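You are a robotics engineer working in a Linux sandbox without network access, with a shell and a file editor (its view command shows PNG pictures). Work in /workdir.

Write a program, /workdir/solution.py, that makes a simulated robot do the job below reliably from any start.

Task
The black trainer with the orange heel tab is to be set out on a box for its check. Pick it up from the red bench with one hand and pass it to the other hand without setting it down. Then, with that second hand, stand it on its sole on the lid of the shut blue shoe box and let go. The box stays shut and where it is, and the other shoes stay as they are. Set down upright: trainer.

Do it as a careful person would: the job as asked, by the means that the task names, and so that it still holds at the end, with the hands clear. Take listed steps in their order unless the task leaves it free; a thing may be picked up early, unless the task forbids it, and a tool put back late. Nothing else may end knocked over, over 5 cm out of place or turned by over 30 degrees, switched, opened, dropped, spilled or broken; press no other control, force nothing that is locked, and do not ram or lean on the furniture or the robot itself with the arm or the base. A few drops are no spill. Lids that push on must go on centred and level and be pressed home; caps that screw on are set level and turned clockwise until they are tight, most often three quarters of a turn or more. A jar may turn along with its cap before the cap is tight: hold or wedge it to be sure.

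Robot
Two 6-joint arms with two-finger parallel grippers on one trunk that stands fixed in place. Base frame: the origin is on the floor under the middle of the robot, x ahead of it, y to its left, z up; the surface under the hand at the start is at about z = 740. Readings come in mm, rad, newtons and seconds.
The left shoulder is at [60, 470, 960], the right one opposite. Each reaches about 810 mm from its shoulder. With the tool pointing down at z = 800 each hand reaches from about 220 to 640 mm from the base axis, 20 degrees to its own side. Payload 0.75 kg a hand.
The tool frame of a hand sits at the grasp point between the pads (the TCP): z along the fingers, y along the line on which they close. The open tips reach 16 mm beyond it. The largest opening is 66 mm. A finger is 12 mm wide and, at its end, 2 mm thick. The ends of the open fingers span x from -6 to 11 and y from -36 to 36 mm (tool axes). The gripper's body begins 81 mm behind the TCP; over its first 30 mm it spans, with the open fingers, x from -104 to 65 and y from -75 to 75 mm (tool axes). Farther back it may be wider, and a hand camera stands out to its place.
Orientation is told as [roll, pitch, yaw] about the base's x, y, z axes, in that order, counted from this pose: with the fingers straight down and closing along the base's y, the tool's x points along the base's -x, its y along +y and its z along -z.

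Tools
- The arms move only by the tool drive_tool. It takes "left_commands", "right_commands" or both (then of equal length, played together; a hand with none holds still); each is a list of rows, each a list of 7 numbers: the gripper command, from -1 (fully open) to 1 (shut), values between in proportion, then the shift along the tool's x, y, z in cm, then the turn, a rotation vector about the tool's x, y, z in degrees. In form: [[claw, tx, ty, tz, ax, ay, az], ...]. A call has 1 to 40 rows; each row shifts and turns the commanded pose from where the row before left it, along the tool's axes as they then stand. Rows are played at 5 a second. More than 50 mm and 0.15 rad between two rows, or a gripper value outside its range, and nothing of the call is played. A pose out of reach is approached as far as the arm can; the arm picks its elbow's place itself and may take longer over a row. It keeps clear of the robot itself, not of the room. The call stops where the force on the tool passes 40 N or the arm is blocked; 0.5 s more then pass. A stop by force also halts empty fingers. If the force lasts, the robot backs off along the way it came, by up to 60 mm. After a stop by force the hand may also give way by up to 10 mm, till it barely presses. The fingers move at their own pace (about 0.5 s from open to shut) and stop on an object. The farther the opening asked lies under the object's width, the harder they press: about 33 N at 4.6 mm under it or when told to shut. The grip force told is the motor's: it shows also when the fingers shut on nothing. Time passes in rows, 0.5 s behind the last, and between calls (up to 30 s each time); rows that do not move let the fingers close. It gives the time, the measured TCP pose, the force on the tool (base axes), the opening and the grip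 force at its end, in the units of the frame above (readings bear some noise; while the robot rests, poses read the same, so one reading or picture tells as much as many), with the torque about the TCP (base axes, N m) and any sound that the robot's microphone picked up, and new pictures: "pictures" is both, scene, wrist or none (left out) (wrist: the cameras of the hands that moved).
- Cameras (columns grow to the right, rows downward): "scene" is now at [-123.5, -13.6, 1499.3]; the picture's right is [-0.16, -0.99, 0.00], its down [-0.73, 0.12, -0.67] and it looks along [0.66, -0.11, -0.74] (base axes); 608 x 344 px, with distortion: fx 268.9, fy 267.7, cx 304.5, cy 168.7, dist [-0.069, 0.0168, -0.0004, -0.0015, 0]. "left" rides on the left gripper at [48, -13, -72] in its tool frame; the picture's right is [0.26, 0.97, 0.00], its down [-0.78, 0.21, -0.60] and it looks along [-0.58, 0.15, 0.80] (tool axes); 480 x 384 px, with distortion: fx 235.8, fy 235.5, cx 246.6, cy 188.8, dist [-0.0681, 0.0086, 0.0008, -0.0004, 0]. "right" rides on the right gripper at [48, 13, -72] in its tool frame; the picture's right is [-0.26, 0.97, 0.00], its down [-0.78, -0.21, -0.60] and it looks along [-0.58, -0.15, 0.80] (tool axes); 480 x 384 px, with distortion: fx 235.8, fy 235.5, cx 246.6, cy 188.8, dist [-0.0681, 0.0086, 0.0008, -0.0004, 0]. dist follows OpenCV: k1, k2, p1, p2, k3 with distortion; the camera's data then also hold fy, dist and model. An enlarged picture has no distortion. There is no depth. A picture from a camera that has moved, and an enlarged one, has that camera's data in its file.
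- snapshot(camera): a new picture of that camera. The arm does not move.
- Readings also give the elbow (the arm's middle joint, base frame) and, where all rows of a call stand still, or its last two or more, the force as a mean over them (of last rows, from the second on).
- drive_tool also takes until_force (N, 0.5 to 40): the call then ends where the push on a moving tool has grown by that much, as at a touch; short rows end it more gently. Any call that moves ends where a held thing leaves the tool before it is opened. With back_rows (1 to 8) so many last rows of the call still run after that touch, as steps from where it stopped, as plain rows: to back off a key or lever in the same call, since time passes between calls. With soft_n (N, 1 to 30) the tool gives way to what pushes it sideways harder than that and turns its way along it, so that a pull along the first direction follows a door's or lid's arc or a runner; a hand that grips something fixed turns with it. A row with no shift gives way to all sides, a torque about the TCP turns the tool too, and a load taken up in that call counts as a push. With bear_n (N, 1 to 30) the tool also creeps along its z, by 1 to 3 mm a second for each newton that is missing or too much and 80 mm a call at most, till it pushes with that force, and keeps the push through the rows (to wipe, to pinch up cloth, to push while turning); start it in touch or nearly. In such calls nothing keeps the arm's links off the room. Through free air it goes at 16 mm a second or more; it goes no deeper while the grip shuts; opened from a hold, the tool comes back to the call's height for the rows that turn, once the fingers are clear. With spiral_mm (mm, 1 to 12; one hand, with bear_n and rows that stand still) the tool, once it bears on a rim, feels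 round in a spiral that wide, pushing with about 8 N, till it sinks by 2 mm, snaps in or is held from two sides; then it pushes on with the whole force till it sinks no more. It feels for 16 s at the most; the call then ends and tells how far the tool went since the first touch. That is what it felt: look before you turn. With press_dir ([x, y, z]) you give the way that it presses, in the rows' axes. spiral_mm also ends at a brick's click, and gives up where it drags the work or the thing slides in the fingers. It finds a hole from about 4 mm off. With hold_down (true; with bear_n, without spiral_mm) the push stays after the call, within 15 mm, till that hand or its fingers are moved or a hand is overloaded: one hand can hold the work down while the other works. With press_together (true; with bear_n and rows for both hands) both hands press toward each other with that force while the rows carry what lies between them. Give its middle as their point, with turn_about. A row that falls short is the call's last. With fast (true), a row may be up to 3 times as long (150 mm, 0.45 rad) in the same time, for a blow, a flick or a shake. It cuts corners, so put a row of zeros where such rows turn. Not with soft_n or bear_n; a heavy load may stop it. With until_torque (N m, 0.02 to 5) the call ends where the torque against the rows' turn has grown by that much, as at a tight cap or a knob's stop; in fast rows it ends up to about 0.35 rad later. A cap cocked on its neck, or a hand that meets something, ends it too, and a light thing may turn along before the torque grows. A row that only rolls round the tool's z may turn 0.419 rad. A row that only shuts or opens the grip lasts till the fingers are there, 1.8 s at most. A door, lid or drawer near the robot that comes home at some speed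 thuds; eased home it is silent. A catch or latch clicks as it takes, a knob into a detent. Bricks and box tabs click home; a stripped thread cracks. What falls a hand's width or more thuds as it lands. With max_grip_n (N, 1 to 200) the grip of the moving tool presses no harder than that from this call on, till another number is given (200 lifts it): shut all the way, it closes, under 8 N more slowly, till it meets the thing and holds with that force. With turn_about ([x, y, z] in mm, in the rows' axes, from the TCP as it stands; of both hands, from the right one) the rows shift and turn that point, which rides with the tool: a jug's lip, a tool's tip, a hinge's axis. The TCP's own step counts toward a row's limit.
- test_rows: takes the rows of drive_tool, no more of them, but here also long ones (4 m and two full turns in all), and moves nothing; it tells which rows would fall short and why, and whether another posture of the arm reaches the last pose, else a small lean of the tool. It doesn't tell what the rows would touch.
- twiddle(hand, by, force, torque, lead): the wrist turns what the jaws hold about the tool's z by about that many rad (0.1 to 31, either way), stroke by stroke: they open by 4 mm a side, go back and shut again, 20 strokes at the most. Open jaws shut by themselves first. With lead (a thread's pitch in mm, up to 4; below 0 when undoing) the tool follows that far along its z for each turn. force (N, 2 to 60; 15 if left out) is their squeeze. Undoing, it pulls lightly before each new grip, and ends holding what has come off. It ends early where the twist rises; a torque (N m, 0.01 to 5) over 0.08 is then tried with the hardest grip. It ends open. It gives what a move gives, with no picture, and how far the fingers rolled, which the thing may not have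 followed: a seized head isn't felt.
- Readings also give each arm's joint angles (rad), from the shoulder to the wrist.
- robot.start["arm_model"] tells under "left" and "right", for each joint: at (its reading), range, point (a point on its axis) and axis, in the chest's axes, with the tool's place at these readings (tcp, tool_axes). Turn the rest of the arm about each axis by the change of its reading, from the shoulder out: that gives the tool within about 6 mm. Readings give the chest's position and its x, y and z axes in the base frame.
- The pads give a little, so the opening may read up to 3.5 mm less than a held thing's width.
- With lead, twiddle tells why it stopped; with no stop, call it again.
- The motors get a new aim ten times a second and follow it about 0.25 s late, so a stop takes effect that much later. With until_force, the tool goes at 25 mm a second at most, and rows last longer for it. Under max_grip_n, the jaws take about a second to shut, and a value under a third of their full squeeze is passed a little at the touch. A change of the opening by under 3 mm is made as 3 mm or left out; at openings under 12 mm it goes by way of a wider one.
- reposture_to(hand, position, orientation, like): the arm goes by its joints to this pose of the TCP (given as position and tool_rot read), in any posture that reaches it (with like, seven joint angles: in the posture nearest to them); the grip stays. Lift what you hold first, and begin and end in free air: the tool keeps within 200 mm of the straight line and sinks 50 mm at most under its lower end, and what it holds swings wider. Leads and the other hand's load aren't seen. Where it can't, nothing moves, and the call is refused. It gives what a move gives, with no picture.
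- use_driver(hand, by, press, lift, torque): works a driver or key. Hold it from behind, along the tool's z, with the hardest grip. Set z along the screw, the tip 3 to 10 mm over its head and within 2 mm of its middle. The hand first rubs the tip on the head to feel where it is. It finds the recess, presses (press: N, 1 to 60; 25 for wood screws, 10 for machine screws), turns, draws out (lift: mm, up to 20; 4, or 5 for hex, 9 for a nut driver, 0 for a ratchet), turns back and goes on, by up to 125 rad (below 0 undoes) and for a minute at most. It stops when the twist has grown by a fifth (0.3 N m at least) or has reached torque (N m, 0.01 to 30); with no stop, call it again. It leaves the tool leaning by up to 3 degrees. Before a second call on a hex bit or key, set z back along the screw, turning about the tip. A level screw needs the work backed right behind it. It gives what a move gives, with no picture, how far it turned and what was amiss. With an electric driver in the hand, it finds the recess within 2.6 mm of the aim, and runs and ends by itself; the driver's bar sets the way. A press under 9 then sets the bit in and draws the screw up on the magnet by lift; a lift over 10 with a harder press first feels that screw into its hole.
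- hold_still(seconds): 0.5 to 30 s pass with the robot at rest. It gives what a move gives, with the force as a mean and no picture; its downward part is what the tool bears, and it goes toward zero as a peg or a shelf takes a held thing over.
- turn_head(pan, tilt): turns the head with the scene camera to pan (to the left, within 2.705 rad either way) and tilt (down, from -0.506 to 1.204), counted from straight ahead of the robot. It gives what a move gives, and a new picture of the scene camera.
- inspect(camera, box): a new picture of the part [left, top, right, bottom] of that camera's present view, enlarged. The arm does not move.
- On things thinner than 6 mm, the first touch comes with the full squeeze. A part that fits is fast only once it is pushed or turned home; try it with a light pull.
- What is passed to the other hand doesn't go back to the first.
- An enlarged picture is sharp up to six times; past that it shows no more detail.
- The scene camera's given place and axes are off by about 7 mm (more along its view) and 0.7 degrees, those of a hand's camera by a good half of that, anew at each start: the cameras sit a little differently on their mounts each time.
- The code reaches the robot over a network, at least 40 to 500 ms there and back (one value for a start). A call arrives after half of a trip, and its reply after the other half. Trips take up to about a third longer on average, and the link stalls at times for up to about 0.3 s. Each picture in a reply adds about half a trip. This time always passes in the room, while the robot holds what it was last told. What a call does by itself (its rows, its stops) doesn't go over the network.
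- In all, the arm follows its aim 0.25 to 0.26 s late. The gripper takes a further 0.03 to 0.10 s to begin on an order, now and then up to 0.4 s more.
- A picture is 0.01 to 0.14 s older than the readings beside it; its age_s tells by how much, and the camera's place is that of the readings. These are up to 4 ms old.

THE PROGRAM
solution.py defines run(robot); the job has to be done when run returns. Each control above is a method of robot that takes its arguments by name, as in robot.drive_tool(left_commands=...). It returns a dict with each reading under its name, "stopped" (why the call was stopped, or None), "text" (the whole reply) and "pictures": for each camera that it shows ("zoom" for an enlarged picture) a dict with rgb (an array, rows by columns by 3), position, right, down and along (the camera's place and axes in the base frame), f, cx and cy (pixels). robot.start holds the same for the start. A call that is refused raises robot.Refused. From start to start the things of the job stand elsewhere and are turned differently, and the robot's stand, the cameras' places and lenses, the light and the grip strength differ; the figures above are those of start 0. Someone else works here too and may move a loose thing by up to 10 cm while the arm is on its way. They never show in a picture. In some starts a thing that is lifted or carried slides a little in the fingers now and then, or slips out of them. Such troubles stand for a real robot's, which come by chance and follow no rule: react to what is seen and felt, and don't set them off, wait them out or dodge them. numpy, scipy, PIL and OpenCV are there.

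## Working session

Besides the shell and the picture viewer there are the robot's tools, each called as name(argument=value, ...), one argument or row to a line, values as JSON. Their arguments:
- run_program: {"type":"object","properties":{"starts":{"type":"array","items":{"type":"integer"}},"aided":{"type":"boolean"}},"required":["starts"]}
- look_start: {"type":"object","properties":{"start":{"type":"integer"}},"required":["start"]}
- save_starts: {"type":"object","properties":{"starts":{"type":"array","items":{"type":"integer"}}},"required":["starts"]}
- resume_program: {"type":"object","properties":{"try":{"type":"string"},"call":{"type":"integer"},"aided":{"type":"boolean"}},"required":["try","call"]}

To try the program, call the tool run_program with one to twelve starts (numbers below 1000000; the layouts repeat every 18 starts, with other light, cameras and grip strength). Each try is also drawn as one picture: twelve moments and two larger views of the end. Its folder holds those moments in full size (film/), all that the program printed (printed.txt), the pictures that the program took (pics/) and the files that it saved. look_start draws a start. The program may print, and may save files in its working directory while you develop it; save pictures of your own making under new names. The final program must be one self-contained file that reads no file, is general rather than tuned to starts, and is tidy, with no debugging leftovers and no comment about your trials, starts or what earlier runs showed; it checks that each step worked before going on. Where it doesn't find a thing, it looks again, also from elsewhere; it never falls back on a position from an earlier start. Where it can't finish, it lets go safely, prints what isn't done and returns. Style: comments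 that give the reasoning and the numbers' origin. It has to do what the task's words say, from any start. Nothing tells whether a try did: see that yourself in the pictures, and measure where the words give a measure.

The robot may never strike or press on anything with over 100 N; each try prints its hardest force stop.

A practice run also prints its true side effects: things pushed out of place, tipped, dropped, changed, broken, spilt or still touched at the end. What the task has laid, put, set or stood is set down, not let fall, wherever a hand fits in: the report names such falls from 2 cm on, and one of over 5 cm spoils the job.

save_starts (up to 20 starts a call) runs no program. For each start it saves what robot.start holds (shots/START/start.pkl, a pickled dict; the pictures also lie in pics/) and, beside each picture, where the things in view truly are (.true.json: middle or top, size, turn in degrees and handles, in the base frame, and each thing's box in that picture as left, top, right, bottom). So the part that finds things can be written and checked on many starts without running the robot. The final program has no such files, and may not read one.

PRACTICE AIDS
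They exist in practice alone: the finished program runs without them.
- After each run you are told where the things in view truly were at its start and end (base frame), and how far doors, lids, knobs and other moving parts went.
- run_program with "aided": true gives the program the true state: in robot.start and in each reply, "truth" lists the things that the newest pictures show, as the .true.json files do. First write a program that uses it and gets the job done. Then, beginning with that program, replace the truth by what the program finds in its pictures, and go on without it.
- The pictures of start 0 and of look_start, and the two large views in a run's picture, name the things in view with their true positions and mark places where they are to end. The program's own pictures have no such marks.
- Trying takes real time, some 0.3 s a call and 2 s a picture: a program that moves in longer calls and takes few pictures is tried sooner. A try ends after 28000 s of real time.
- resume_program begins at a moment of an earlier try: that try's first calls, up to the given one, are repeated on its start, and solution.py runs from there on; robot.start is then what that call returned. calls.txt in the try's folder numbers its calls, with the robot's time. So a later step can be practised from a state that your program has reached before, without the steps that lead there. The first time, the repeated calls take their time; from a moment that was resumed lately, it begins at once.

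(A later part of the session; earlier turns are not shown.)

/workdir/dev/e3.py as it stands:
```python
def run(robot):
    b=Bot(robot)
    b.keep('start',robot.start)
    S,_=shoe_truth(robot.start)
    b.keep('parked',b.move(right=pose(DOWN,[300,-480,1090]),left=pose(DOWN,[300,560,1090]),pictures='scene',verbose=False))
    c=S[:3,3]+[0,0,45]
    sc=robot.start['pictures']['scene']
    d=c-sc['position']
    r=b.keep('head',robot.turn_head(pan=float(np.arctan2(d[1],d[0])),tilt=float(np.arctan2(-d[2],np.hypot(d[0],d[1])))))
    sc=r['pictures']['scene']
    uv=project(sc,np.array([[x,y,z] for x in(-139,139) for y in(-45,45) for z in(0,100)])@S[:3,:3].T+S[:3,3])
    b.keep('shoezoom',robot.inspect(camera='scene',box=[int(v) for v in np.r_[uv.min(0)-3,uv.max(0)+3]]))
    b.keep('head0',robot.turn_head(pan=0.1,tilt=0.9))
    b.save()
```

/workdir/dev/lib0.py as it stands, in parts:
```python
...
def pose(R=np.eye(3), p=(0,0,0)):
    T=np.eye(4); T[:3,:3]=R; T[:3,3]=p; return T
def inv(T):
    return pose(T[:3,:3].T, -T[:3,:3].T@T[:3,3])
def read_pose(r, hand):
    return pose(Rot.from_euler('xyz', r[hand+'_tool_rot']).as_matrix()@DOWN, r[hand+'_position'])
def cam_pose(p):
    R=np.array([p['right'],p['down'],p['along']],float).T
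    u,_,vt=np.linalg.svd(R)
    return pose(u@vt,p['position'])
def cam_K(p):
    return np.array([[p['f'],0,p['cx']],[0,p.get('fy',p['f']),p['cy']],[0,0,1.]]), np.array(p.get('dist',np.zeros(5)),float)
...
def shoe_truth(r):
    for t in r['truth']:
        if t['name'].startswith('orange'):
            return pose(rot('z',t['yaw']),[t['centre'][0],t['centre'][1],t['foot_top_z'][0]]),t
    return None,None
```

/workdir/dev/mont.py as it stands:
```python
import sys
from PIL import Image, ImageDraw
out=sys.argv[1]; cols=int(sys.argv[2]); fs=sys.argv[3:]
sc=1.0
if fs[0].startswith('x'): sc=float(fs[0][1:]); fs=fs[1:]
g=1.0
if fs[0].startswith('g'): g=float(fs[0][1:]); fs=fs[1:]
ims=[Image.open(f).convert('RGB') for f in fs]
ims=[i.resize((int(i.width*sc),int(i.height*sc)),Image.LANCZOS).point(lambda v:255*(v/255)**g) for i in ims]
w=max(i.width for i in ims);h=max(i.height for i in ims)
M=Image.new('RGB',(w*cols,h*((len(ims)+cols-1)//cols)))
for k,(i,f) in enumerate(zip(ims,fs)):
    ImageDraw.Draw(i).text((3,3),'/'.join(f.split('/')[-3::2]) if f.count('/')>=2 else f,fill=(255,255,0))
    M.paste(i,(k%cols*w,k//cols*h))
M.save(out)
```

View /tmp/a.png

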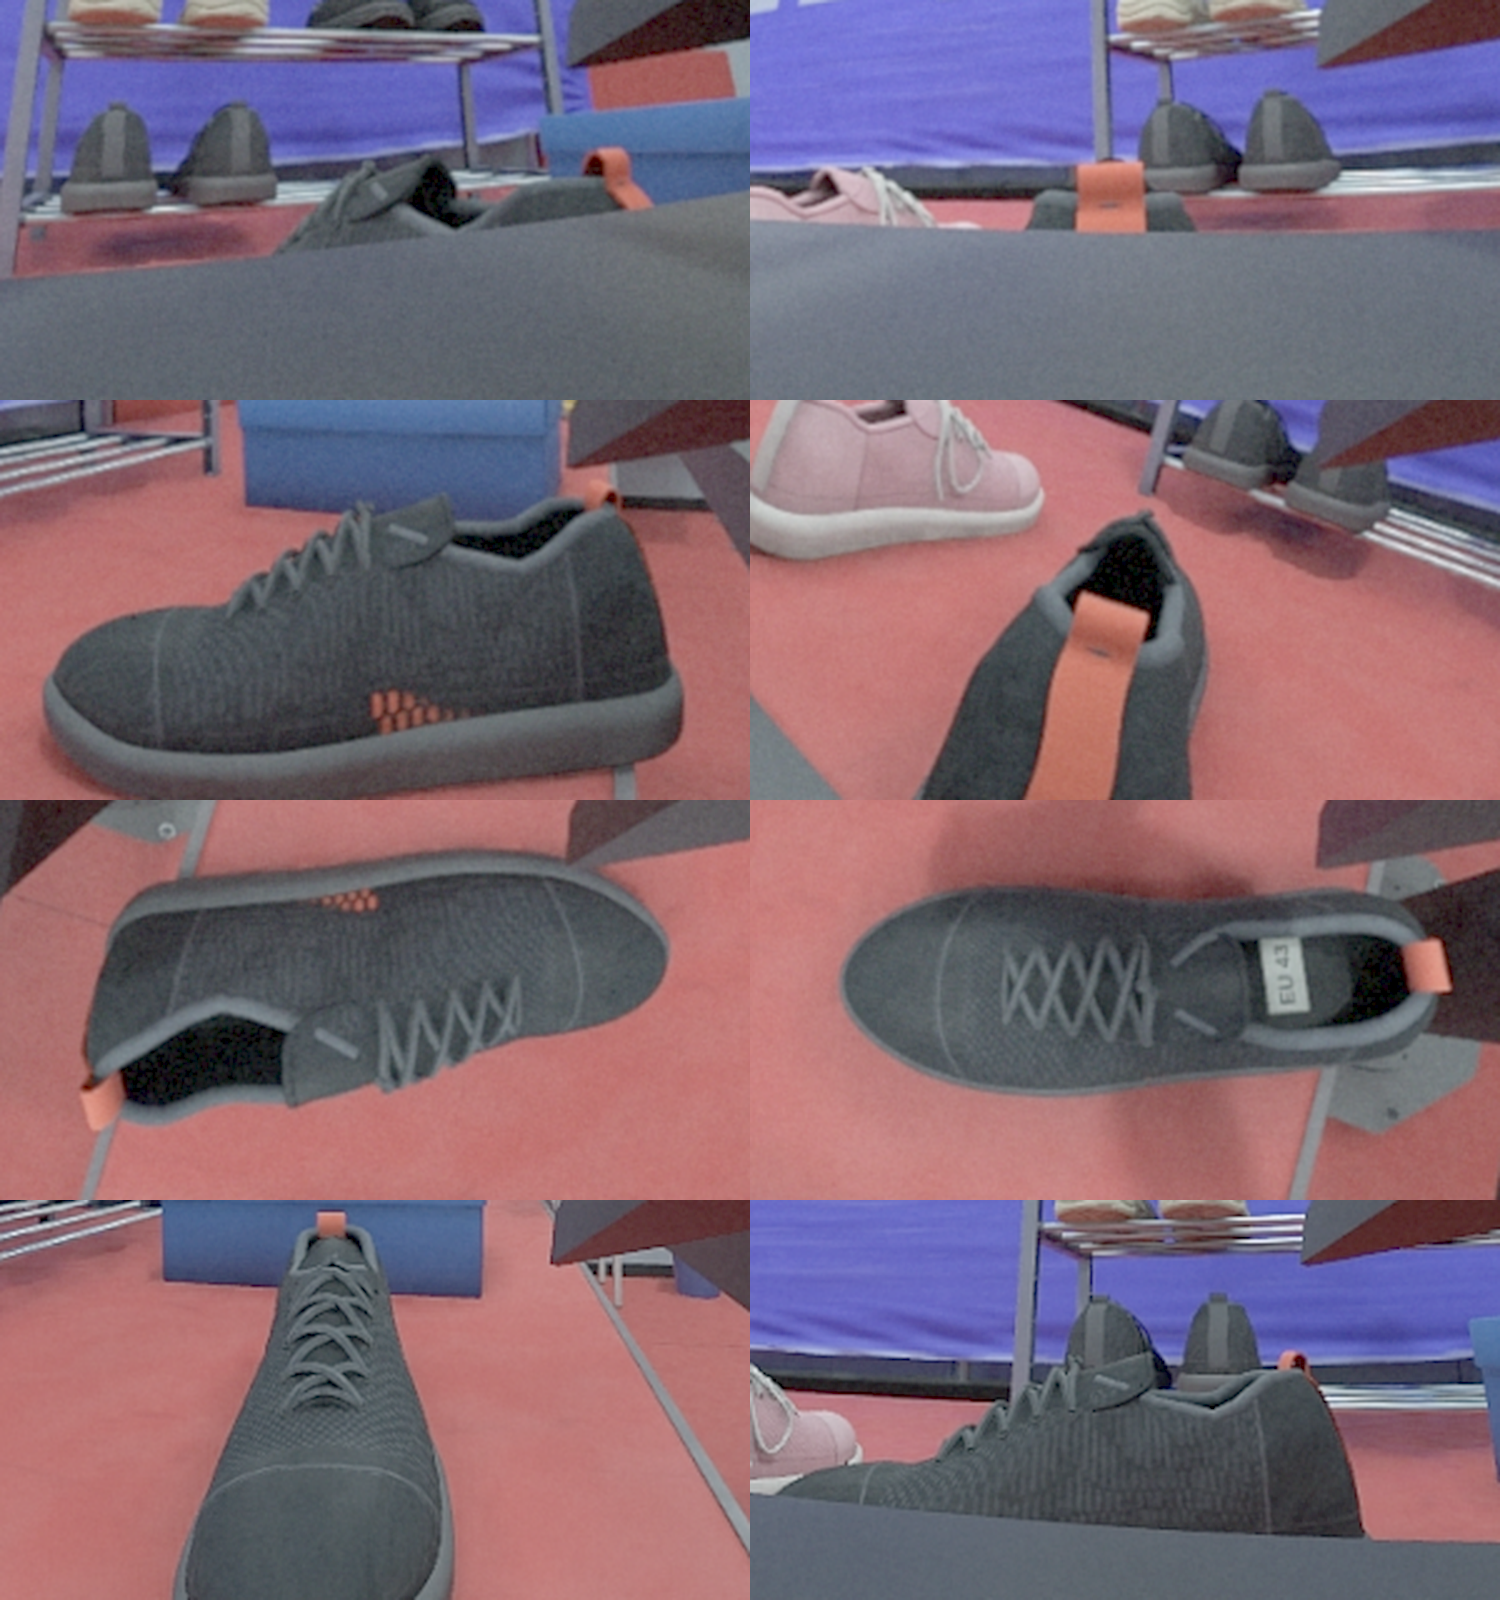

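run_program(
  starts=[0,1,2,3,4,5,8,10,11,12,13,17],
  aided=true,
)

```text
start 0: the program ran to its end; ended at 8 s after 4 calls; force stops 0; side effects: none; picture: runs/004_start0/film.png
truly, at the start (base frame, mm): orange-tabbed trainer middle [424.0, 211.0, 792.0], turned 105.0 degrees; box lid middle [512.0, -150.0, 842.0], turned 0.0 degrees; shoe box middle [512.0, -150.0, 798.0], turned 0.0 degrees; gym shoe middle [472.0, 448.0, 790.0], turned 0.0 degrees
truly, at the end (base frame, mm): orange-tabbed trainer middle [424.0, 211.0, 792.0], turned 105.0 degrees; box lid middle [512.0, -150.0, 842.0], turned 0.0 degrees; gym shoe middle [472.0, 448.0, 790.0], turned 0.0 degrees

start 1: the program ran to its end; ended at 7 s after 4 calls; force stops 0; side effects: none; picture: runs/004_start1/film.png
truly, at the start (base frame, mm): orange-tabbed trainer middle [542.0, 379.0, 792.0], turned 149.0 degrees; box lid middle [460.0, -24.0, 842.0], turned 0.0 degrees; shoe box middle [460.0, -24.0, 798.0], turned 0.0 degrees; gym shoe middle [420.0, 574.0, 790.0], turned 0.0 degrees
truly, at the end (base frame, mm): orange-tabbed trainer middle [542.0, 379.0, 792.0], turned 149.0 degrees; box lid middle [460.0, -24.0, 842.0], turned 0.0 degrees; gym shoe middle [420.0, 574.0, 790.0], turned 0.0 degrees

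start 2: the program ran to its end; ended at 6 s after 4 calls; force stops 0; side effects: none; picture: runs/004_start2/film.png
truly, at the start (base frame, mm): orange-tabbed trainer middle [485.0, 216.0, 792.0], turned -64.0 degrees; box lid middle [410.0, -97.0, 842.0], turned 0.0 degrees; shoe box middle [410.0, -97.0, 798.0], turned 0.0 degrees; gym shoe middle [370.0, 501.0, 790.0], turned 0.0 degrees; trail shoe middle [788.0, 231.0, 1017.0], turned 1.0 degrees; green-striped trainer middle [781.0, 232.0, 1187.0], turned 0.0 degrees; trail shoe middle [790.0, 118.0, 1017.0], turned -1.0 degrees
truly, at the end (base frame, mm): orange-tabbed trainer middle [485.0, 216.0, 792.0], turned -64.0 degrees; box lid middle [410.0, -97.0, 842.0], turned 0.0 degrees; gym shoe middle [370.0, 501.0, 790.0], turned 0.0 degrees

start 3: the program ran to its end; ended at 7 s after 4 calls; force stops 0; side effects: none; picture: runs/004_start3/film.png
truly, at the start (base frame, mm): orange-tabbed trainer middle [371.0, 83.0, 792.0], turned 143.0 degrees; box lid middle [511.0, -200.0, 842.0], turned 0.0 degrees; shoe box middle [511.0, -200.0, 798.0], turned 0.0 degrees; gym shoe middle [471.0, 398.0, 790.0], turned 0.0 degrees
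truly, at the end (base frame, mm): orange-tabbed trainer middle [371.0, 83.0, 792.0], turned 143.0 degrees; box lid middle [511.0, -200.0, 842.0], turned 0.0 degrees; gym shoe middle [471.0, 398.0, 790.0], turned 0.0 degrees

start 4: the program ran to its end; ended at 8 s after 4 calls; force stops 0; side effects: none; picture: runs/004_start4/film.png
truly, at the start (base frame, mm): orange-tabbed trainer middle [414.0, 309.0, 792.0], turned -102.0 degrees; box lid middle [410.0, -82.0, 842.0], turned 0.0 degrees; shoe box middle [410.0, -82.0, 798.0], turned 0.0 degrees; gym shoe middle [370.0, 516.0, 790.0], turned 0.0 degrees
truly, at the end (base frame, mm): orange-tabbed trainer middle [414.0, 309.0, 792.0], turned -102.0 degrees; box lid middle [410.0, -82.0, 842.0], turned 0.0 degrees; gym shoe middle [370.0, 516.0, 790.0], turned 0.0 degrees

start 5: the program ran to its end; ended at 9 s after 4 calls; force stops 0; side effects: none; picture: runs/004_start5/film.png
truly, at the start (base frame, mm): orange-tabbed trainer middle [362.0, 286.0, 792.0], turned -44.0 degrees; box lid middle [460.0, -12.0, 842.0], turned 0.0 degrees; shoe box middle [460.0, -12.0, 798.0], turned 0.0 degrees
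truly, at the end (base frame, mm): orange-tabbed trainer middle [362.0, 286.0, 792.0], turned -44.0 degrees; box lid middle [460.0, -12.0, 842.0], turned 0.0 degrees; gym shoe middle [420.0, 586.0, 790.0], turned 0.0 degrees

start 8: the program ran to its end; ended at 7 s after 4 calls; force stops 0; side effects: none; picture: runs/004_start8/film.png
truly, at the start (base frame, mm): orange-tabbed trainer middle [396.0, 370.0, 792.0], turned -155.0 degrees; box lid middle [460.0, -35.0, 842.0], turned 0.0 degrees; shoe box middle [460.0, -35.0, 798.0], turned 0.0 degrees
truly, at the end (base frame, mm): orange-tabbed trainer middle [396.0, 370.0, 792.0], turned -155.0 degrees; box lid middle [460.0, -35.0, 842.0], turned 0.0 degrees; gym shoe middle [420.0, 563.0, 790.0], turned 0.0 degrees

start 10: the program ran to its end; ended at 8 s after 4 calls; force stops 0; side effects: none; picture: runs/004_start10/film.png
truly, at the start (base frame, mm): orange-tabbed trainer middle [392.0, 139.0, 792.0], turned 169.0 degrees; box lid middle [460.0, -289.0, 842.0], turned 0.0 degrees; shoe box middle [460.0, -289.0, 798.0], turned 0.0 degrees; gym shoe middle [420.0, 309.0, 790.0], turned 0.0 degrees
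truly, at the end (base frame, mm): orange-tabbed trainer middle [392.0, 139.0, 792.0], turned 169.0 degrees; box lid middle [460.0, -289.0, 842.0], turned 0.0 degrees; shoe box middle [460.0, -289.0, 798.0], turned 0.0 degrees; gym shoe middle [420.0, 309.0, 790.0], turned 0.0 degrees

start 11: the program ran to its end; ended at 6 s after 4 calls; force stops 0; side effects: none; picture: runs/004_start11/film.png
truly, at the start (base frame, mm): orange-tabbed trainer middle [390.0, -12.0, 792.0], turned -86.0 degrees; box lid middle [510.0, -333.0, 842.0], turned 0.0 degrees; shoe box middle [510.0, -333.0, 798.0], turned 0.0 degrees; gym shoe middle [470.0, 265.0, 790.0], turned 0.0 degrees
truly, at the end (base frame, mm): orange-tabbed trainer middle [390.0, -12.0, 792.0], turned -86.0 degrees; box lid middle [510.0, -333.0, 842.0], turned 0.0 degrees; shoe box middle [510.0, -333.0, 798.0], turned 0.0 degrees

start 12: the program ran to its end; ended at 7 s after 4 calls; force stops 0; side effects: none; picture: runs/004_start12/film.png
truly, at the start (base frame, mm): orange-tabbed trainer middle [357.0, 158.0, 792.0], turned 24.0 degrees; box lid middle [460.0, -229.0, 842.0], turned 0.0 degrees; shoe box middle [460.0, -229.0, 798.0], turned 0.0 degrees
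truly, at the end (base frame, mm): orange-tabbed trainer middle [357.0, 158.0, 792.0], turned 24.0 degrees; box lid middle [460.0, -229.0, 842.0], turned 0.0 degrees; gym shoe middle [420.0, 369.0, 790.0], turned 0.0 degrees; shoe box middle [460.0, -229.0, 798.0], turned 0.0 degrees

start 13: the program ran to its end; ended at 7 s after 4 calls; force stops 0; side effects: none; picture: runs/004_start13/film.png
truly, at the start (base frame, mm): orange-tabbed trainer middle [468.0, 113.0, 792.0], turned 97.0 degrees; box lid middle [420.0, -200.0, 842.0], turned 0.0 degrees; shoe box middle [420.0, -200.0, 798.0], turned 0.0 degrees; gym shoe middle [380.0, 398.0, 790.0], turned 0.0 degrees
truly, at the end (base frame, mm): orange-tabbed trainer middle [468.0, 113.0, 792.0], turned 97.0 degrees; box lid middle [420.0, -200.0, 842.0], turned 0.0 degrees; gym shoe middle [380.0, 398.0, 790.0], turned 0.0 degrees; shoe box middle [420.0, -200.0, 798.0], turned 0.0 degrees

start 17: the program ran to its end; ended at 6 s after 4 calls; force stops 0; side effects: none; picture: runs/004_start17/film.png
truly, at the start (base frame, mm): orange-tabbed trainer middle [381.0, 280.0, 792.0], turned -140.0 degrees; box lid middle [460.0, -75.0, 842.0], turned 0.0 degrees; shoe box middle [460.0, -75.0, 798.0], turned 0.0 degrees; gym shoe middle [420.0, 523.0, 790.0], turned 0.0 degrees
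truly, at the end (base frame, mm): orange-tabbed trainer middle [381.0, 280.0, 792.0], turned -140.0 degrees; box lid middle [460.0, -75.0, 842.0], turned 0.0 degrees; gym shoe middle [420.0, 523.0, 790.0], turned 0.0 degrees
```

```bash
cd /workdir && python3 dev/mont.py /tmp/a.png 3 g0.6 $(for s in 0 1 2 3 4 5 8 10 11 12 13 17; do ls runs/004_start$s/pics/*zoom.png; done)
```

```text
(no output)
```

View /tmp/a.png

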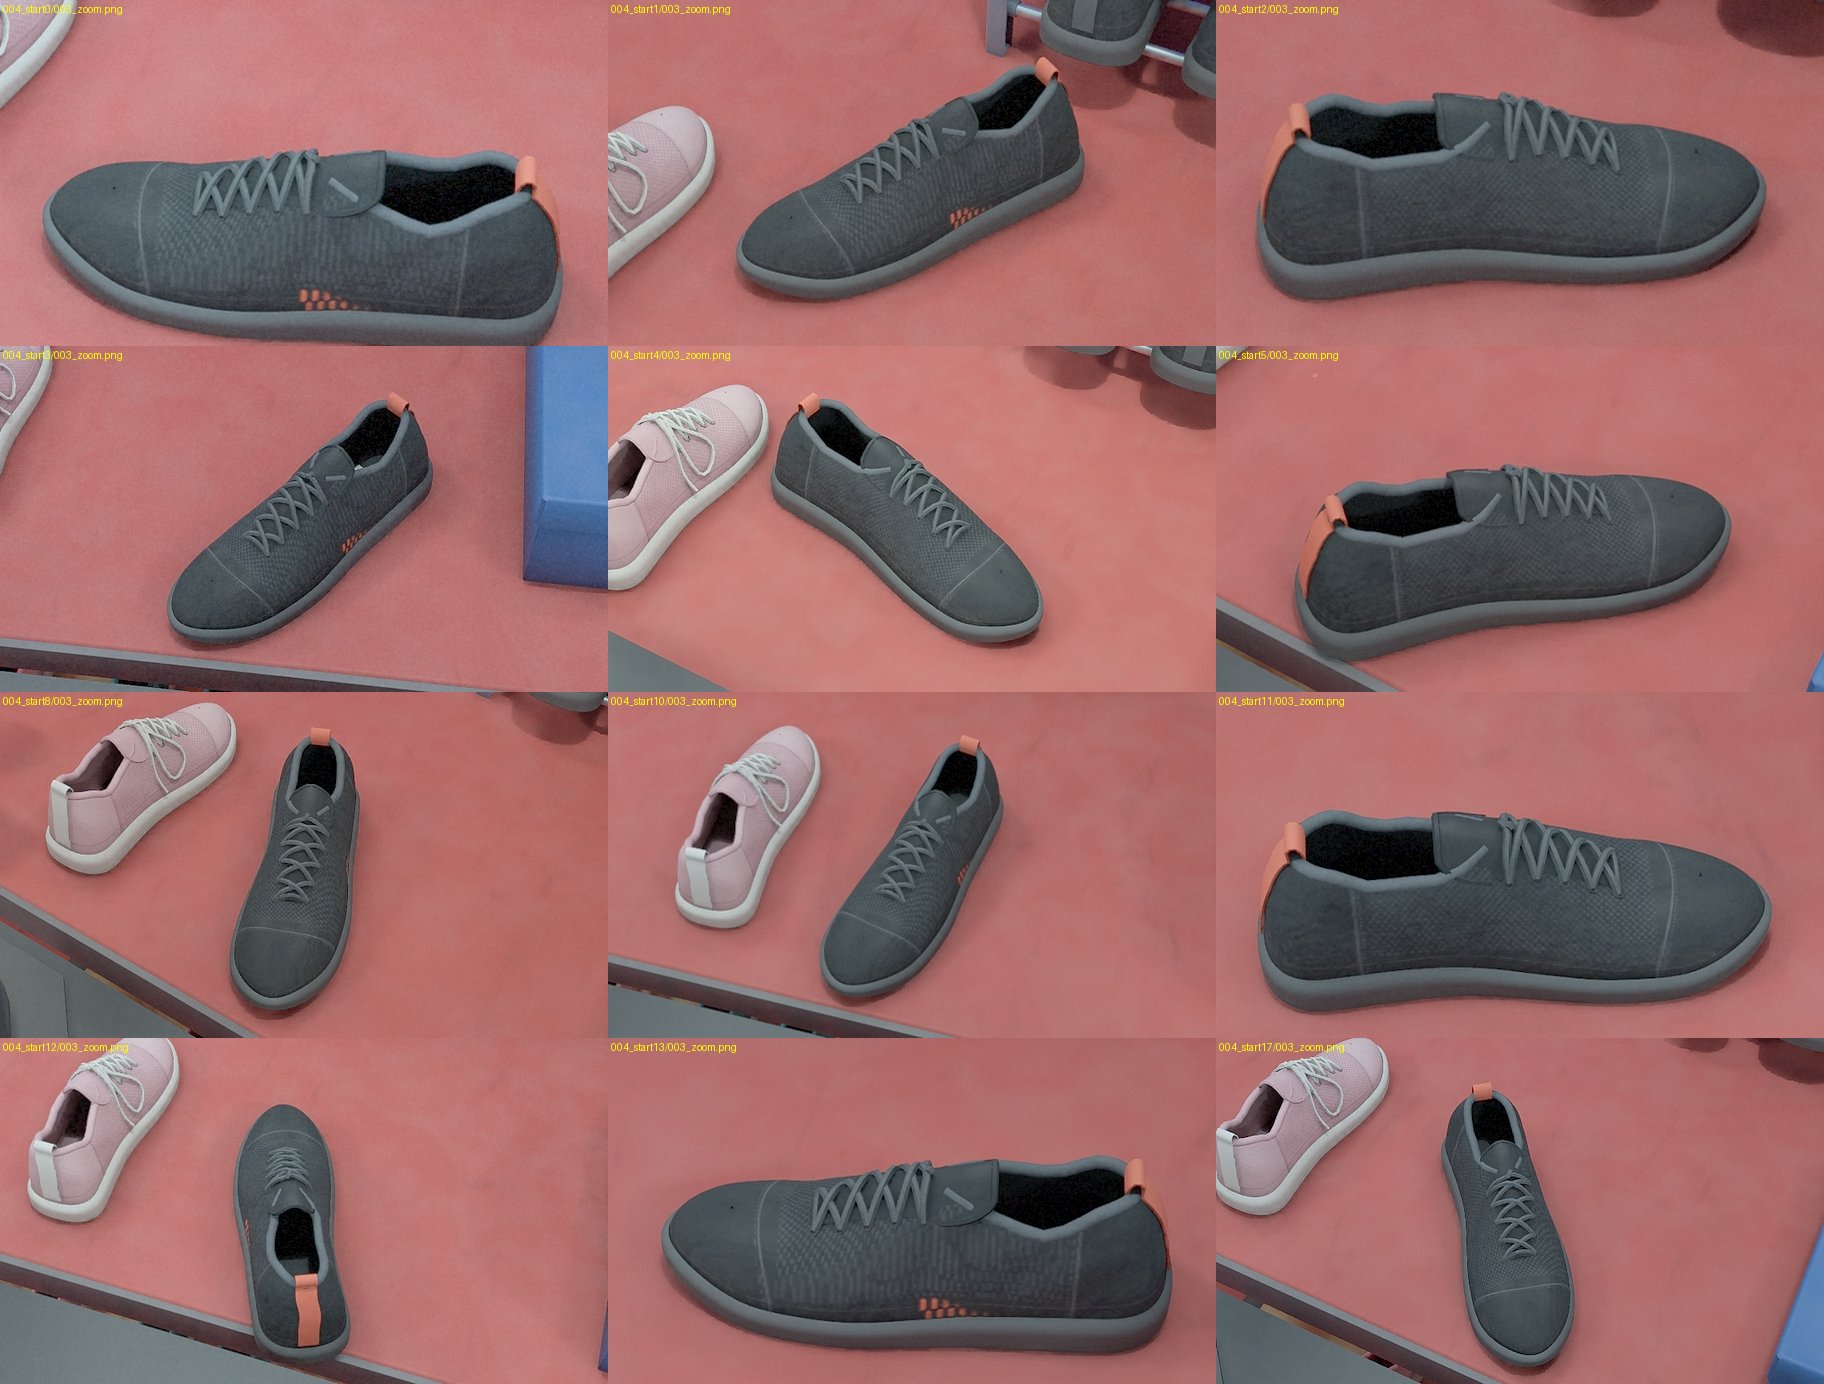

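```bash
cd /workdir/dev && cat > vis0.py <<'EOF'
class View:
    def __init__(s,p):
        s.K,d=cam_K(p); s.T=cam_pose(p)
        s.rgb=cv2.undistort(p['rgb'],s.K,d) if d.any() else p['rgb']
        r,g,b=cv2.split(cv2.GaussianBlur(s.rgb.astype(np.float32),(0,0),0.8))
        s.red=(r-g)/(r+g+15); s.blue=(b-r)/(b+r+15)
        s.sat=np.maximum(s.red,s.blue)
        s.chroma=np.maximum(r-g,b-r)
        s.grey=(r+g+b)/3
        s.orange=(s.red>0.2)&((g-b)/(r+15)>0.09+np.median(((g-b)/(r+15))[s.red>0.3]))
        s.shape=r.shape
    def project(s,X):
        c=(X-s.T[:3,3])@s.T[:3,:3]
        return c[...,:2]/np.maximum(c[...,2:],3)*[s.K[0,0],s.K[1,1]]+s.K[:2,2]
def apply(T,X): return np.asarray(X)@T[:3,:3].T+T[:3,3]
def sample(img,uv,border=0):
    uv=uv.astype(np.float32)
    if uv.ndim==2: return sample(img,uv[None],border)[0]
    return cv2.remap(img.astype(np.float32),uv[...,0],uv[...,1],cv2.INTER_LINEAR,borderValue=border)
def silhouette(view,V,pieces):
    uv=view.project(V); m=np.zeros(view.shape,np.uint8)
    for ix in pieces:
        cv2.fillConvexPoly(m,cv2.convexHull(np.round(uv[ix]*16).astype(np.int32)),1,shift=4)
    return m
def outline(view,V,pieces,spacing=4):
    uv=view.project(V); m=silhouette(view,V,pieces)
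    A,B,Tt=[],[],[]
    for ix in pieces:
        h=ix[cv2.convexHull(uv[ix].astype(np.float32),returnPoints=False)[:,0]]
        for a,b in zip(h,np.roll(h,-1)):
            n=min(int(round(np.linalg.norm(uv[a]-uv[b])/spacing)),40)
            A+=[a]*n;B+=[b]*n;Tt+=list((np.arange(n)+.5)/max(n,1))
    A,B,Tt=np.array(A),np.array(B),np.array(Tt)[:,None]
    p=view.project(V[A]*(1-Tt)+V[B]*Tt)
    e=uv[B]-uv[A]; n=np.c_[e[:,1],-e[:,0]]/np.linalg.norm(e,axis=1)[:,None]
    k=(sample(m,p+2*n,1)<0.3)&(sample(m,p+5*n,1)<0.3)
    return A[k],B[k],Tt[k],p[k],n[k]
def edges(view,p,n,reach):
    t=np.arange(-reach-4,reach+5.)
    uv=p[:,None]+t[None,:,None]*n[:,None]
    sat=sample(view.sat,uv,np.nan); ch=sample(view.chroma,uv); org=sample(view.orange,uv)
    i=np.arange(4,len(t)-4)
    good=(sat[:,i+3]>0.25)&(sat[:,i+4]>0.25)&(sat[:,i-3]<0.2)&(sat[:,i-4]<0.2)&(org[:,i+3]<0.3)
    grad=np.gradient(ch,axis=1)
    score=np.where(good,grad[:,i]*(1-0.5*(t[i]/reach)**2),-1)
    j=i[score.argmax(1)]; ok=score.max(1)>2
    r=np.arange(len(p))[:,None]; w=np.maximum(grad[r,j[:,None]+np.arange(-2,3)],1e-3)**2
    return t[j]+(w*np.arange(-2,3)).sum(1)/w.sum(1),ok
EOF
cat > fitshape.py <<'EOF'
from lib0 import *
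exec(open('vis0.py').read())
import glob
XS=np.array([-139,-136,-131,-124,-117,-100,-76,-50,-47,-22,-10,15,45,70,95,112,125,134,139.])
zb=np.interp(XS,[-139,-131,60,100,125,139],[8,1,0,5,11,21]); zt=np.interp(XS,[-139,-136,-131,-124,-117,-100,-76,-50,-47,-22,-10,15,45,85,120,134,139],[18,35,60,83,92,92,78,86,100,93,96,80,61,50,42,34,27])
hw=np.interp(XS,[-139,-136,-131,-124,-117,-100,-50,0,45,70,95,112,125,134,139],[5,16,24,30,33,37,38,43,49,48,42,34,25,15,4])
top=np.interp(XS,[-139,-124,-117,-100,-76,-50,-47,0,45,95,139],[4,9,14,22,25,24,7,7,10,10,3])
FR=np.array([0,0.17,0.55,0.85,1.0]); NL=len(FR)
half=np.c_[hw-2,hw,hw*0.7+top*0.25,hw*0.35+top*0.65,top]
th0=np.c_[zb,zt,-half,half]; NP=th0.shape[1]
def verts(th):
    th=th.reshape(-1,NP); z=th[:,:1]+(th[:,1:2]-th[:,:1])*np.r_[FR,FR]
    return np.stack([np.repeat(XS[:,None],2*NL,1),th[:,2:],z],-1).reshape(-1,3)
pieces=[np.arange(i*2*NL,(i+2)*2*NL) for i in range(len(XS)-1)]
if __name__=='__main__':
    views=[]
    for f in sorted(glob.glob('../runs/004_*/log.pkl')+glob.glob('../runs/003_*/log.pkl')+glob.glob('../runs/002_*/log.pkl')):
        L=pickle.load(open(f,'rb')); S,_=shoe_truth(L[0][1])
        for tag,r in L:
            if tag=='shoezoom': views.append([View(r['pictures']['zoom']),S.copy(),S,'zoom',f,r])
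            if tag=='view' and r['pictures']['left']['position'][2]>860: views.append([View(r['pictures']['left']),S.copy(),S,'wrist',f,r])
    th=th0.ravel().copy(); N=len(th)
    dV=np.stack([verts(np.eye(N)[i])-verts(np.zeros(N)) for i in range(N)],-1)
    # smoothness on the change from the first guess
    D=[]
    for j in range(NP):
        for i in range(len(XS)-2):
            r=np.zeros((len(XS),NP)); r[i:i+3,j]=[1,-2,1]; D.append(r.ravel()/(2.0 if j==1 else 0.7))
    for i in range(len(XS)):
        for o in(2,2+NL):
            for j in range(NL-1):
                r=np.zeros((len(XS),NP)); r[i,o+j:o+j+2]=[1,-1]; D.append(r.ravel()/(0.7 if j==0 else 2))
    D=np.vstack([D,np.eye(N)/4])
    for it in range(30):
        reach=[30,30,25,20,15,12,10,8][it] if it<8 else 6
        V=verts(th); M=N+6*len(views); H=np.zeros((M,M)); g=np.zeros(M); st=[]
        for k,(v,S,S0,kind,f,_) in enumerate(views):
            A,B,t,p,n=outline(v,apply(S,V),pieces)
            d,ok=edges(v,p,n,reach)
            X=V[A]*(1-t)+V[B]*t
            G=np.stack([((v.project(apply(S,X+e*0.1))-p)*n).sum(1)*10 for e in np.eye(3)],1)
            Js=np.einsum('ij,ijk->ik',G,dV[A]*(1-t[:,:,None])+dV[B]*t[:,:,None])*(it>=5)
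            J=np.c_[Js,G,np.cross(X,G)]
            w=ok/(1+(d/(reach/4))**2)**2/2
            ix=np.r_[np.arange(N),N+6*k+np.arange(6)]
            H[np.ix_(ix,ix)]+=J.T@(J*w[:,None]); g[ix]+=J.T@(w*d)
            E=inv(S)@S0; e=np.r_[E[:3,3],Rot.from_matrix(E[:3,:3]).as_rotvec()]
            pw=1/np.r_[[8]*3,[0.005 if kind=='zoom' else 0.05]*3]**2*(1 if kind=='zoom' else np.r_[[.2]*3,[1]*3])*(1 if it>4 else np.r_[[1]*3,[100]*3])
            H[ix[N:],ix[N:]]+=pw; g[ix[N:]]+=pw*e
            st.append((ok.mean(),np.median(np.abs(d[ok])) if ok.any() else 9))
        H[:N,:N]+=D.T@D; g[:N]+=D.T@D@(th0.ravel()-th)
        # gauge: sole on z=0, y extent centred
        T_=th.reshape(-1,NP)
        for r,val in[(np.eye(N)[5*NP],0),(np.eye(N)[12*NP],0),(np.eye(N)[T_[:,3].argmin()*NP+3]+np.eye(N)[T_[:,3+NL].argmax()*NP+3+NL],0)]:
            H[:N,:N]+=np.outer(r,r)*20; g[:N]+=20*r*(val-r@th)
        x=np.linalg.solve(H,g); th+=x[:N]
        for k,vw in enumerate(views):
            e=x[N+6*k:N+6*k+6]; vw[1]=vw[1]@pose(Rot.from_rotvec(e[3:]).as_matrix(),e[:3])
        if it%5==4: print(it,np.mean(st,0))
    np.set_printoptions(suppress=True,linewidth=150,precision=1)
    print(np.c_[XS,th.reshape(-1,NP)])
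    ims=[]
    for (v,S,S0,kind,f,r),s in zip(views,st):
        E=S0@inv(S)  # read frame -> true frame
        extra=''
        if kind=='wrist':
            T=read_pose(r,'left'); extra=f"tcp err {apply(E,T[:3,3])-T[:3,3]} rot in tool {T[:3,:3].T@np.degrees(Rot.from_matrix(E[:3,:3]).as_rotvec())} q {r['left_joint angles'][4:]}"
        print(f[8:19],kind,np.round(s,2).tolist(),S[:3,3]-S0[:3,3],np.degrees(Rot.from_matrix(E[:3,:3]).as_rotvec()),extra)
        im=(255*(v.rgb/255)**.6).astype(np.uint8)
        for q in outline(v,apply(S,verts(th)),pieces)[3]: cv2.circle(im,tuple(np.round(q).astype(int)),0,(0,255,0),-1)
        cv2.imwrite(f'/tmp/fit{len(ims):02d}.png',im[...,::-1]); ims.append(im)
    pickle.dump((th,views),open('shape.pkl','wb'))
EOF
time python3 fitshape.py
```

```text
4 [0.89690161 2.19332013]
9 [0.88918919 0.39308102]
14 [0.88882662 0.35966834]
19 [0.88827381 0.35731959]
24 [0.88858011 0.35446132]
29 [0.8884438 0.3539536]
[[-139.     9.7   16.1   -6.1   -8.    -7.1   -6.3   -5.5    9.    11.1    8.8    7.2    6.8]
 [-136.     6.3   28.2  -18.2  -20.1  -15.8  -10.9   -5.6   20.7   22.9   17.5   11.6    7.1]
 [-131.     1.3   50.7  -27.1  -29.1  -22.4  -14.8   -6.5   29.3   31.2   24.2   15.5    8.2]
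 [-124.     0.6   74.   -33.7  -35.6  -27.5  -18.    -7.9   35.7   37.5   29.5   19.4   10.1]
 [-117.     0.    86.   -36.5  -38.4  -30.3  -21.1  -12.    38.8   40.6   33.    24.6   15.2]
 [-100.     0.    90.5  -38.7  -40.5  -34.   -26.1  -19.2   42.3   44.    37.8   32.4   23.8]
 [ -76.     0.3   77.2  -36.8  -38.7  -33.9  -27.5  -21.9   42.7   44.7   38.8   34.8   27.2]
 [ -50.     0.3   80.1  -35.4  -37.2  -32.8  -27.5  -20.5   43.3   45.2   38.9   33.8   26.3]
 [ -47.     0.4   99.5  -34.7  -36.1  -28.1  -17.4   -3.6   43.    44.5   34.9   23.    10.1]
 [ -22.     0.5   94.1  -36.5  -37.8  -29.4  -17.7   -4.1   44.6   45.8   36.5   24.    10.8]
 [ -10.     0.    95.3  -38.2  -39.5  -30.1  -16.7   -5.2   45.6   46.8   36.7   23.7   10.8]
 [  15.    -0.2   82.4  -42.3  -43.8  -33.6  -19.3   -7.5   47.8   49.1   38.6   24.7   11. ]
 [  45.     0.1   62.4  -47.4  -48.9  -39.3  -24.1  -10.7   48.6   49.9   40.7   26.    11.7]
 [  70.     0.9   56.   -48.8  -50.   -40.8  -26.4  -12.    45.6   46.6   38.1   23.8   10.1]
 [  95.     3.3   51.3  -45.7  -46.8  -38.8  -26.8  -13.1   38.5   39.3   31.7   19.4    8.5]
 [ 112.     7.4   46.9  -38.7  -40.1  -33.5  -23.1  -11.4   28.9   30.4   23.7   13.     4.3]
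 [ 125.    11.    38.9  -29.3  -31.   -26.3  -18.3   -9.8   18.3   20.3   15.6    7.3    1. ]
 [ 134.    16.5   29.   -18.3  -20.1  -17.5  -13.    -8.5    7.4    9.2    6.9    2.2   -1.1]
 [ 139.    19.4   20.4   -6.    -7.9   -8.1   -7.7   -7.6   -4.5   -2.7   -2.2   -2.5   -2.4]]
002_start0/ wrist [0.91, 0.21] [-8.2 -1.7 -4.9] [ 3.5 -1.1 -1.4] tcp err [  3.5 -11.3   3. ] rot in tool [-3.5 -1.1  1.5] q [0.003, 1.321, 0.691]
002_start0/ wrist [0.85, 0.29] [-5.1 -3.4 -1.5] [ 3.5 -2.8 -0.4] tcp err [-5.4 -9.9  2.6] rot in tool [-3.3 -2.8 -1.1] q [0.246, 2.115, 0.592]
002_start0/ wrist [0.84, 0.27] [-4.1 -3.9 -1.6] [ 3.3 -2.8 -0.4] tcp err [-6.3 -8.5  2.8] rot in tool [-3.1 -2.7 -1.1] q [0.269, 2.168, 0.604]
002_start0/ wrist [0.94, 0.25] [-10.2   9.   -8.7] [ 3.5  0.1 -2.2] tcp err [  7.  -19.3   3.1] rot in tool [-1.6 -2.1  3.2] q [-0.037, 0.358, 2.274]
002_start0/ wrist [0.71, 0.41] [-6.9 10.  -6.7] [ 3.5  1.8 -2.8] tcp err [  6.9 -19.5   0.6] rot in tool [-3.4 -1.7  3. ] q [0.065, 0.246, 2.147]
002_start0/ wrist [0.95, 0.37] [-4.1 11.7 -5.6] [ 3.3  1.2 -1.7] tcp err [  7.1 -21.    4.6] rot in tool [-2.1  1.2  3. ] q [-0.562, 0.754, 1.243]
002_start0/ wrist [0.9, 0.26] [-4.7  1.2 -8.6] [ 1.1 -2.7 -3.1] tcp err [-1.1 -2.2  7.3] rot in tool [-3.2 -0.5  2.8] q [-0.656, 0.866, -0.278]
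002_start0/ wrist [0.79, 0.31] [-8.4  4.9 -8.2] [ 1.7  0.3 -3.2] tcp err [ 6.6 -9.6  6.9] rot in tool [-0.3 -0.1  3.6] q [-0.637, 0.93, -0.26]
002_start0/ wrist [0.94, 0.42] [12.7  3.2  3.7] [ 1.7  0.1 -4.4] tcp err [-3.6 -2.9 -0.2] rot in tool [ 1.8 -0.6  4.4] q [1.454, 0.208, -2.759]
003_start0/ zoom [0.95, 0.34] [-23.8   7.5   1.2] [-0.  -0.1  0.3] 
003_start0/ wrist [0.97, 0.3] [23.1 -4.1 18.4] [ 2.1 -0.6 -3.6] tcp err [-14.1   2.4 -12.6] rot in tool [2.7 1.3 3. ] q [1.157, 1.107, -2.594]
003_start0/ wrist [0.98, 0.44] [11.2 20.1 -5.5] [ 2.7 -0.8 -2.2] tcp err [-11.2 -22.1   6.2] rot in tool [0.4 0.6 3.4] q [-2.232, 0.396, 2.238]
003_start0/ wrist [0.5, 1.35] [-20.4  16.7  -2.8] [-2.1 -0.9 -2. ] tcp err [15.7 -5.5  2.3] rot in tool [ 2.7 -1.1 -0.7] q [-1.016, 1.251, 2.046]
003_start0/ wrist [0.89, 0.41] [  7.6 -17.   18.9] [ 4.   2.5 -3.5] tcp err [  8.1   0.8 -12.4] rot in tool [ 5.   2.6 -1.6] q [0.77, 1.876, -2.08]
003_start0/ wrist [1.0, 0.38] [17.1 -8.8 10.2] [ 2.3 -0.5 -2.7] tcp err [-11.8   1.5  -4.5] rot in tool [-2.2  1.6  2.3] q [0.771, 1.213, -0.438]
003_start0/ wrist [0.98, 0.27] [-3.4  0.5 -3. ] [ 2.8 -1.2 -2.2] tcp err [ 0.5 -8.5  3.6] rot in tool [-1.3  0.8  3.5] q [-0.155, 0.648, 0.021]
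003_start0/ wrist [0.93, 0.28] [-14.   22.9 -20.5] [ 1.   0.3 -2.4] tcp err [ 12.5 -20.2  20.3] rot in tool [-1.1  0.3  2.3] q [-0.949, 1.206, -1.213]
003_start0/ wrist [0.95, 0.53] [-19.7  21.3 -14.2] [ 4.3 -2.7  1.6] tcp err [ 12.1 -39.9   3.4] rot in tool [-2.  -4.7 -1.5] q [-0.454, 1.707, 1.813]
003_start0/ wrist [0.99, 0.39] [ -1.2 -21.2  13.7] [ 3.3  0.4 -2. ] tcp err [ 6.4  7.  -8. ] rot in tool [3.3 1.9 0.6] q [0.489, 1.553, -2.239]
003_start0/ wrist [0.96, 0.22] [  3.7 -12.1   3.7] [ 2.8 -1.6 -1.8] tcp err [-7.5  0.2  0.8] rot in tool [-3.  -0.8  2. ] q [0.398, 1.323, 0.138]
003_start0/ wrist [0.93, 0.25] [-22.3   6.1 -17.1] [ 2.8 -0.9 -1.6] tcp err [ 17.5 -15.6  14. ] rot in tool [1.7 1.2 2.6] q [-0.565, 1.126, -1.819]
003_start0/ wrist [0.98, 0.21] [-22.2  -4.1 -10.6] [ 2.3 -1.1 -1.1] tcp err [16.2 -5.3  7.3] rot in tool [2.3 1.4 0.7] q [-0.307, 1.824, -2.318]
003_start0/ wrist [0.94, 0.28] [-16.6 -14.4   1.3] [ 3.2 -0.7 -1.7] tcp err [14.3 -0.3  0.2] rot in tool [3.5 0.7 1. ] q [0.12, 1.686, -2.621]
003_start0/ wrist [0.93, 0.27] [-5.1 -7.3 -0.1] [ 4.3 -1.9 -1.3] tcp err [ -2.5 -11.4   2.1] rot in tool [-4.5 -1.9  0.4] q [0.133, 1.663, 0.503]
003_start0/ wrist [0.95, 0.23] [-22.   -7.5  -7.4] [ 4.2 -2.6 -1.7] tcp err [ 10.  -10.    5.4] rot in tool [3.8 2.8 2.2] q [-0.168, 1.288, -2.328]
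003_start0/ wrist [0.94, 0.21] [-22.5  -8.5  -6.8] [ 3.9 -2.7 -1.6] tcp err [ 9.7 -8.8  4.9] rot in tool [3.7 2.8 2.1] q [-0.161, 1.325, -2.342]
003_start0/ wrist [0.93, 0.26] [-5.3 -7.7  0.1] [ 4.3 -2.3 -1.1] tcp err [ -4.5 -11.3   2.2] rot in tool [-4.4 -2.3  0.3] q [0.133, 1.716, 0.51]
003_start12 zoom [0.92, 0.25] [-1.6  5.6 10.3] [-0.  -0.   0.1] 
003_start12 wrist [0.65, 0.48] [ 9.8  0.5 -0.2] [-0.5 -1.8 -1.6] tcp err [-10.5  -0.6   0.5] rot in tool [0.3 0.2 2.4] q [0.864, 1.457, -2.564]
003_start12 wrist [0.99, 0.52] [ 5.2 11.1  3.5] [ 2.5 -2.  -1.8] tcp err [ -6.4 -15.8   0. ] rot in tool [0.3 1.4 3.4] q [1.494, 0.843, -2.609]
003_start12 wrist [1.0, 0.4] [-2.9  7.8 -4.8] [ 0.9 -4.   0.8] tcp err [ -9.6 -12.7  -5.7] rot in tool [-1.6 -3.5  1.6] q [-1.466, 0.892, 2.517]
003_start12 wrist [1.0, 0.38] [-6.4 -0.3 -3.7] [ 3.5  0.3 -1.6] tcp err [ 5.5 -5.2  0.7] rot in tool [-0.5 -1.   3.7] q [-0.86, 1.489, 2.433]
003_start12 wrist [0.86, 0.36] [14.8 -0.3  6.9] [-0.8  1.2 -2.2] tcp err [-8.8 -0.1 -9.4] rot in tool [ 0.6 -1.6  2. ] q [0.405, 1.868, -2.491]
003_start12 wrist [0.67, 0.22] [6.6 7.4 2.4] [ 2.5 -1.9 -2. ] tcp err [ -7.7 -17.2   5.3] rot in tool [-1.7 -2.6  2. ] q [0.817, 1.412, 0.667]
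003_start12 wrist [0.93, 0.25] [ 2.2 12.3  1.4] [ 2.7 -1.6 -2.4] tcp err [ -1.8 -18.1   2.8] rot in tool [-0.6 -1.7  3.5] q [1.309, 0.738, 0.848]
003_start12 wrist [0.89, 0.35] [-11.5   0.7  -6.3] [ 2.9 -3.3 -0.4] tcp err [ 1.1 -9.4  0.7] rot in tool [2.7 1.4 3.2] q [-1.229, 0.857, -1.3]
003_start12 wrist [0.9, 0.26] [ -4.4 -10.1  -1. ] [ 3.7  0.3 -1.4] tcp err [ 3.5 -0.5 -3.8] rot in tool [-1.3  2.2  3.1] q [-0.611, 1.655, 0.113]
003_start12 wrist [0.94, 0.5] [ 0.8 -1.8 -1.4] [ 1.8 -1.1 -2.5] tcp err [-9.3 -2.2 -2.8] rot in tool [ 1.9 -1.9  2. ] q [-0.422, 1.876, 2.403]
003_start12 wrist [0.81, 0.21] [ 3.1 -0.3  5.4] [ 0.3 -1.2 -2.9] tcp err [-4.7 -3.4 -4.1] rot in tool [ 0.5 -1.   3. ] q [0.375, 1.468, 2.15]
003_start12 wrist [0.74, 0.26] [2.2 3.5 7.1] [ 1.7 -1.2 -2.3] tcp err [-3.4 -8.4 -5.3] rot in tool [ 0.2 -1.1  2.9] q [0.429, 0.77, 2.0]
003_start12 wrist [0.81, 0.19] [ -1.1 -10.5   2.4] [ 0.7 -0.3 -2. ] tcp err [-2.   9.3 -3.4] rot in tool [-1.   0.1  1.9] q [-0.342, 1.618, -0.227]
003_start12 wrist [0.83, 0.33] [-1.5 -5.5  4.2] [ 2.2  0.8 -2.8] tcp err [ 3.1 -4.6 -5.7] rot in tool [ 0.1 -2.4  2.7] q [-0.054, 1.742, 2.576]
003_start12 wrist [0.67, 0.16] [ 4.8 -8.4  2.8] [-0.4 -1.2 -2.3] tcp err [-10.9   9.6  -2.4] rot in tool [-1.5 -0.4  2.1] q [-0.037, 1.744, -0.572]
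003_start12 wrist [0.7, 0.18] [-0.1 -2.   6.4] [-1.2 -1.4 -2.7] tcp err [-3.7  7.8 -7.7] rot in tool [0.7 1.5 2.8] q [0.079, 1.173, 2.442]
003_start12 wrist [0.69, 0.17] [-0.9 -2.4  6.3] [-1.9 -1.6 -2.6] tcp err [-4.3 11.2 -8.1] rot in tool [0.9 2.2 2.7] q [0.049, 1.187, 2.473]
003_start12 wrist [0.68, 0.17] [ 4.7 -8.2  2.4] [-1.2 -1.4 -2.2] tcp err [-11.7  13.2  -1.7] rot in tool [-1.7 -1.3  2. ] q [-0.058, 1.768, -0.553]
004_start0/ zoom [0.94, 0.59] [-22.9  -3.   -0.4] [ 0.3 -0.1  0.2] 
004_start1/ zoom [0.97, 0.49] [-6.6  2.4  2. ] [-0.1  0.3  0.3] 
004_start10 zoom [0.97, 0.39] [-0.   6.3 -3. ] [-0.2 -0.3  0.4] 
004_start11 zoom [0.94, 0.55] [-6.3  1.4 -2.9] [-0.2  0.   0.3] 
004_start12 zoom [0.86, 0.25] [-4.1  5.3  8.7] [ 0.  -0.1  0.3] 
004_start13 zoom [0.94, 0.48] [ 0.6  2.8 -5.7] [-0.4  0.   0.7] 
004_start17 zoom [0.97, 0.37] [-22.   -4.9  14.1] [-0.2 -0.1  0.6] 
004_start2/ zoom [0.91, 0.83] [-4.8  0.  11. ] [-0.2 -0.3  0.1] 
004_start3/ zoom [0.96, 0.39] [-8.6  8.6 14.8] [ 0.  -0.   0.3] 
004_start4/ zoom [0.97, 0.37] [ 9.9  2.1 -3.1] [-0.4 -0.1  0.6] 
004_start5/ zoom [0.87, 0.51] [-5.8 -3.5  1.5] [-0.2 -0.1  0.2] 
004_start8/ zoom [0.98, 0.28] [-14.6   3.4   8.6] [-0.2 -0.2  0.1] 
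real	0m17.779s
user	0m29.946s
sys	0m1.675s
```

```bash
cd /workdir && python3 dev/mont.py /tmp/a.png 3 /tmp/fit{47,50,54,04,05,07,10,29,30}.png
```

```text
(no output)
```

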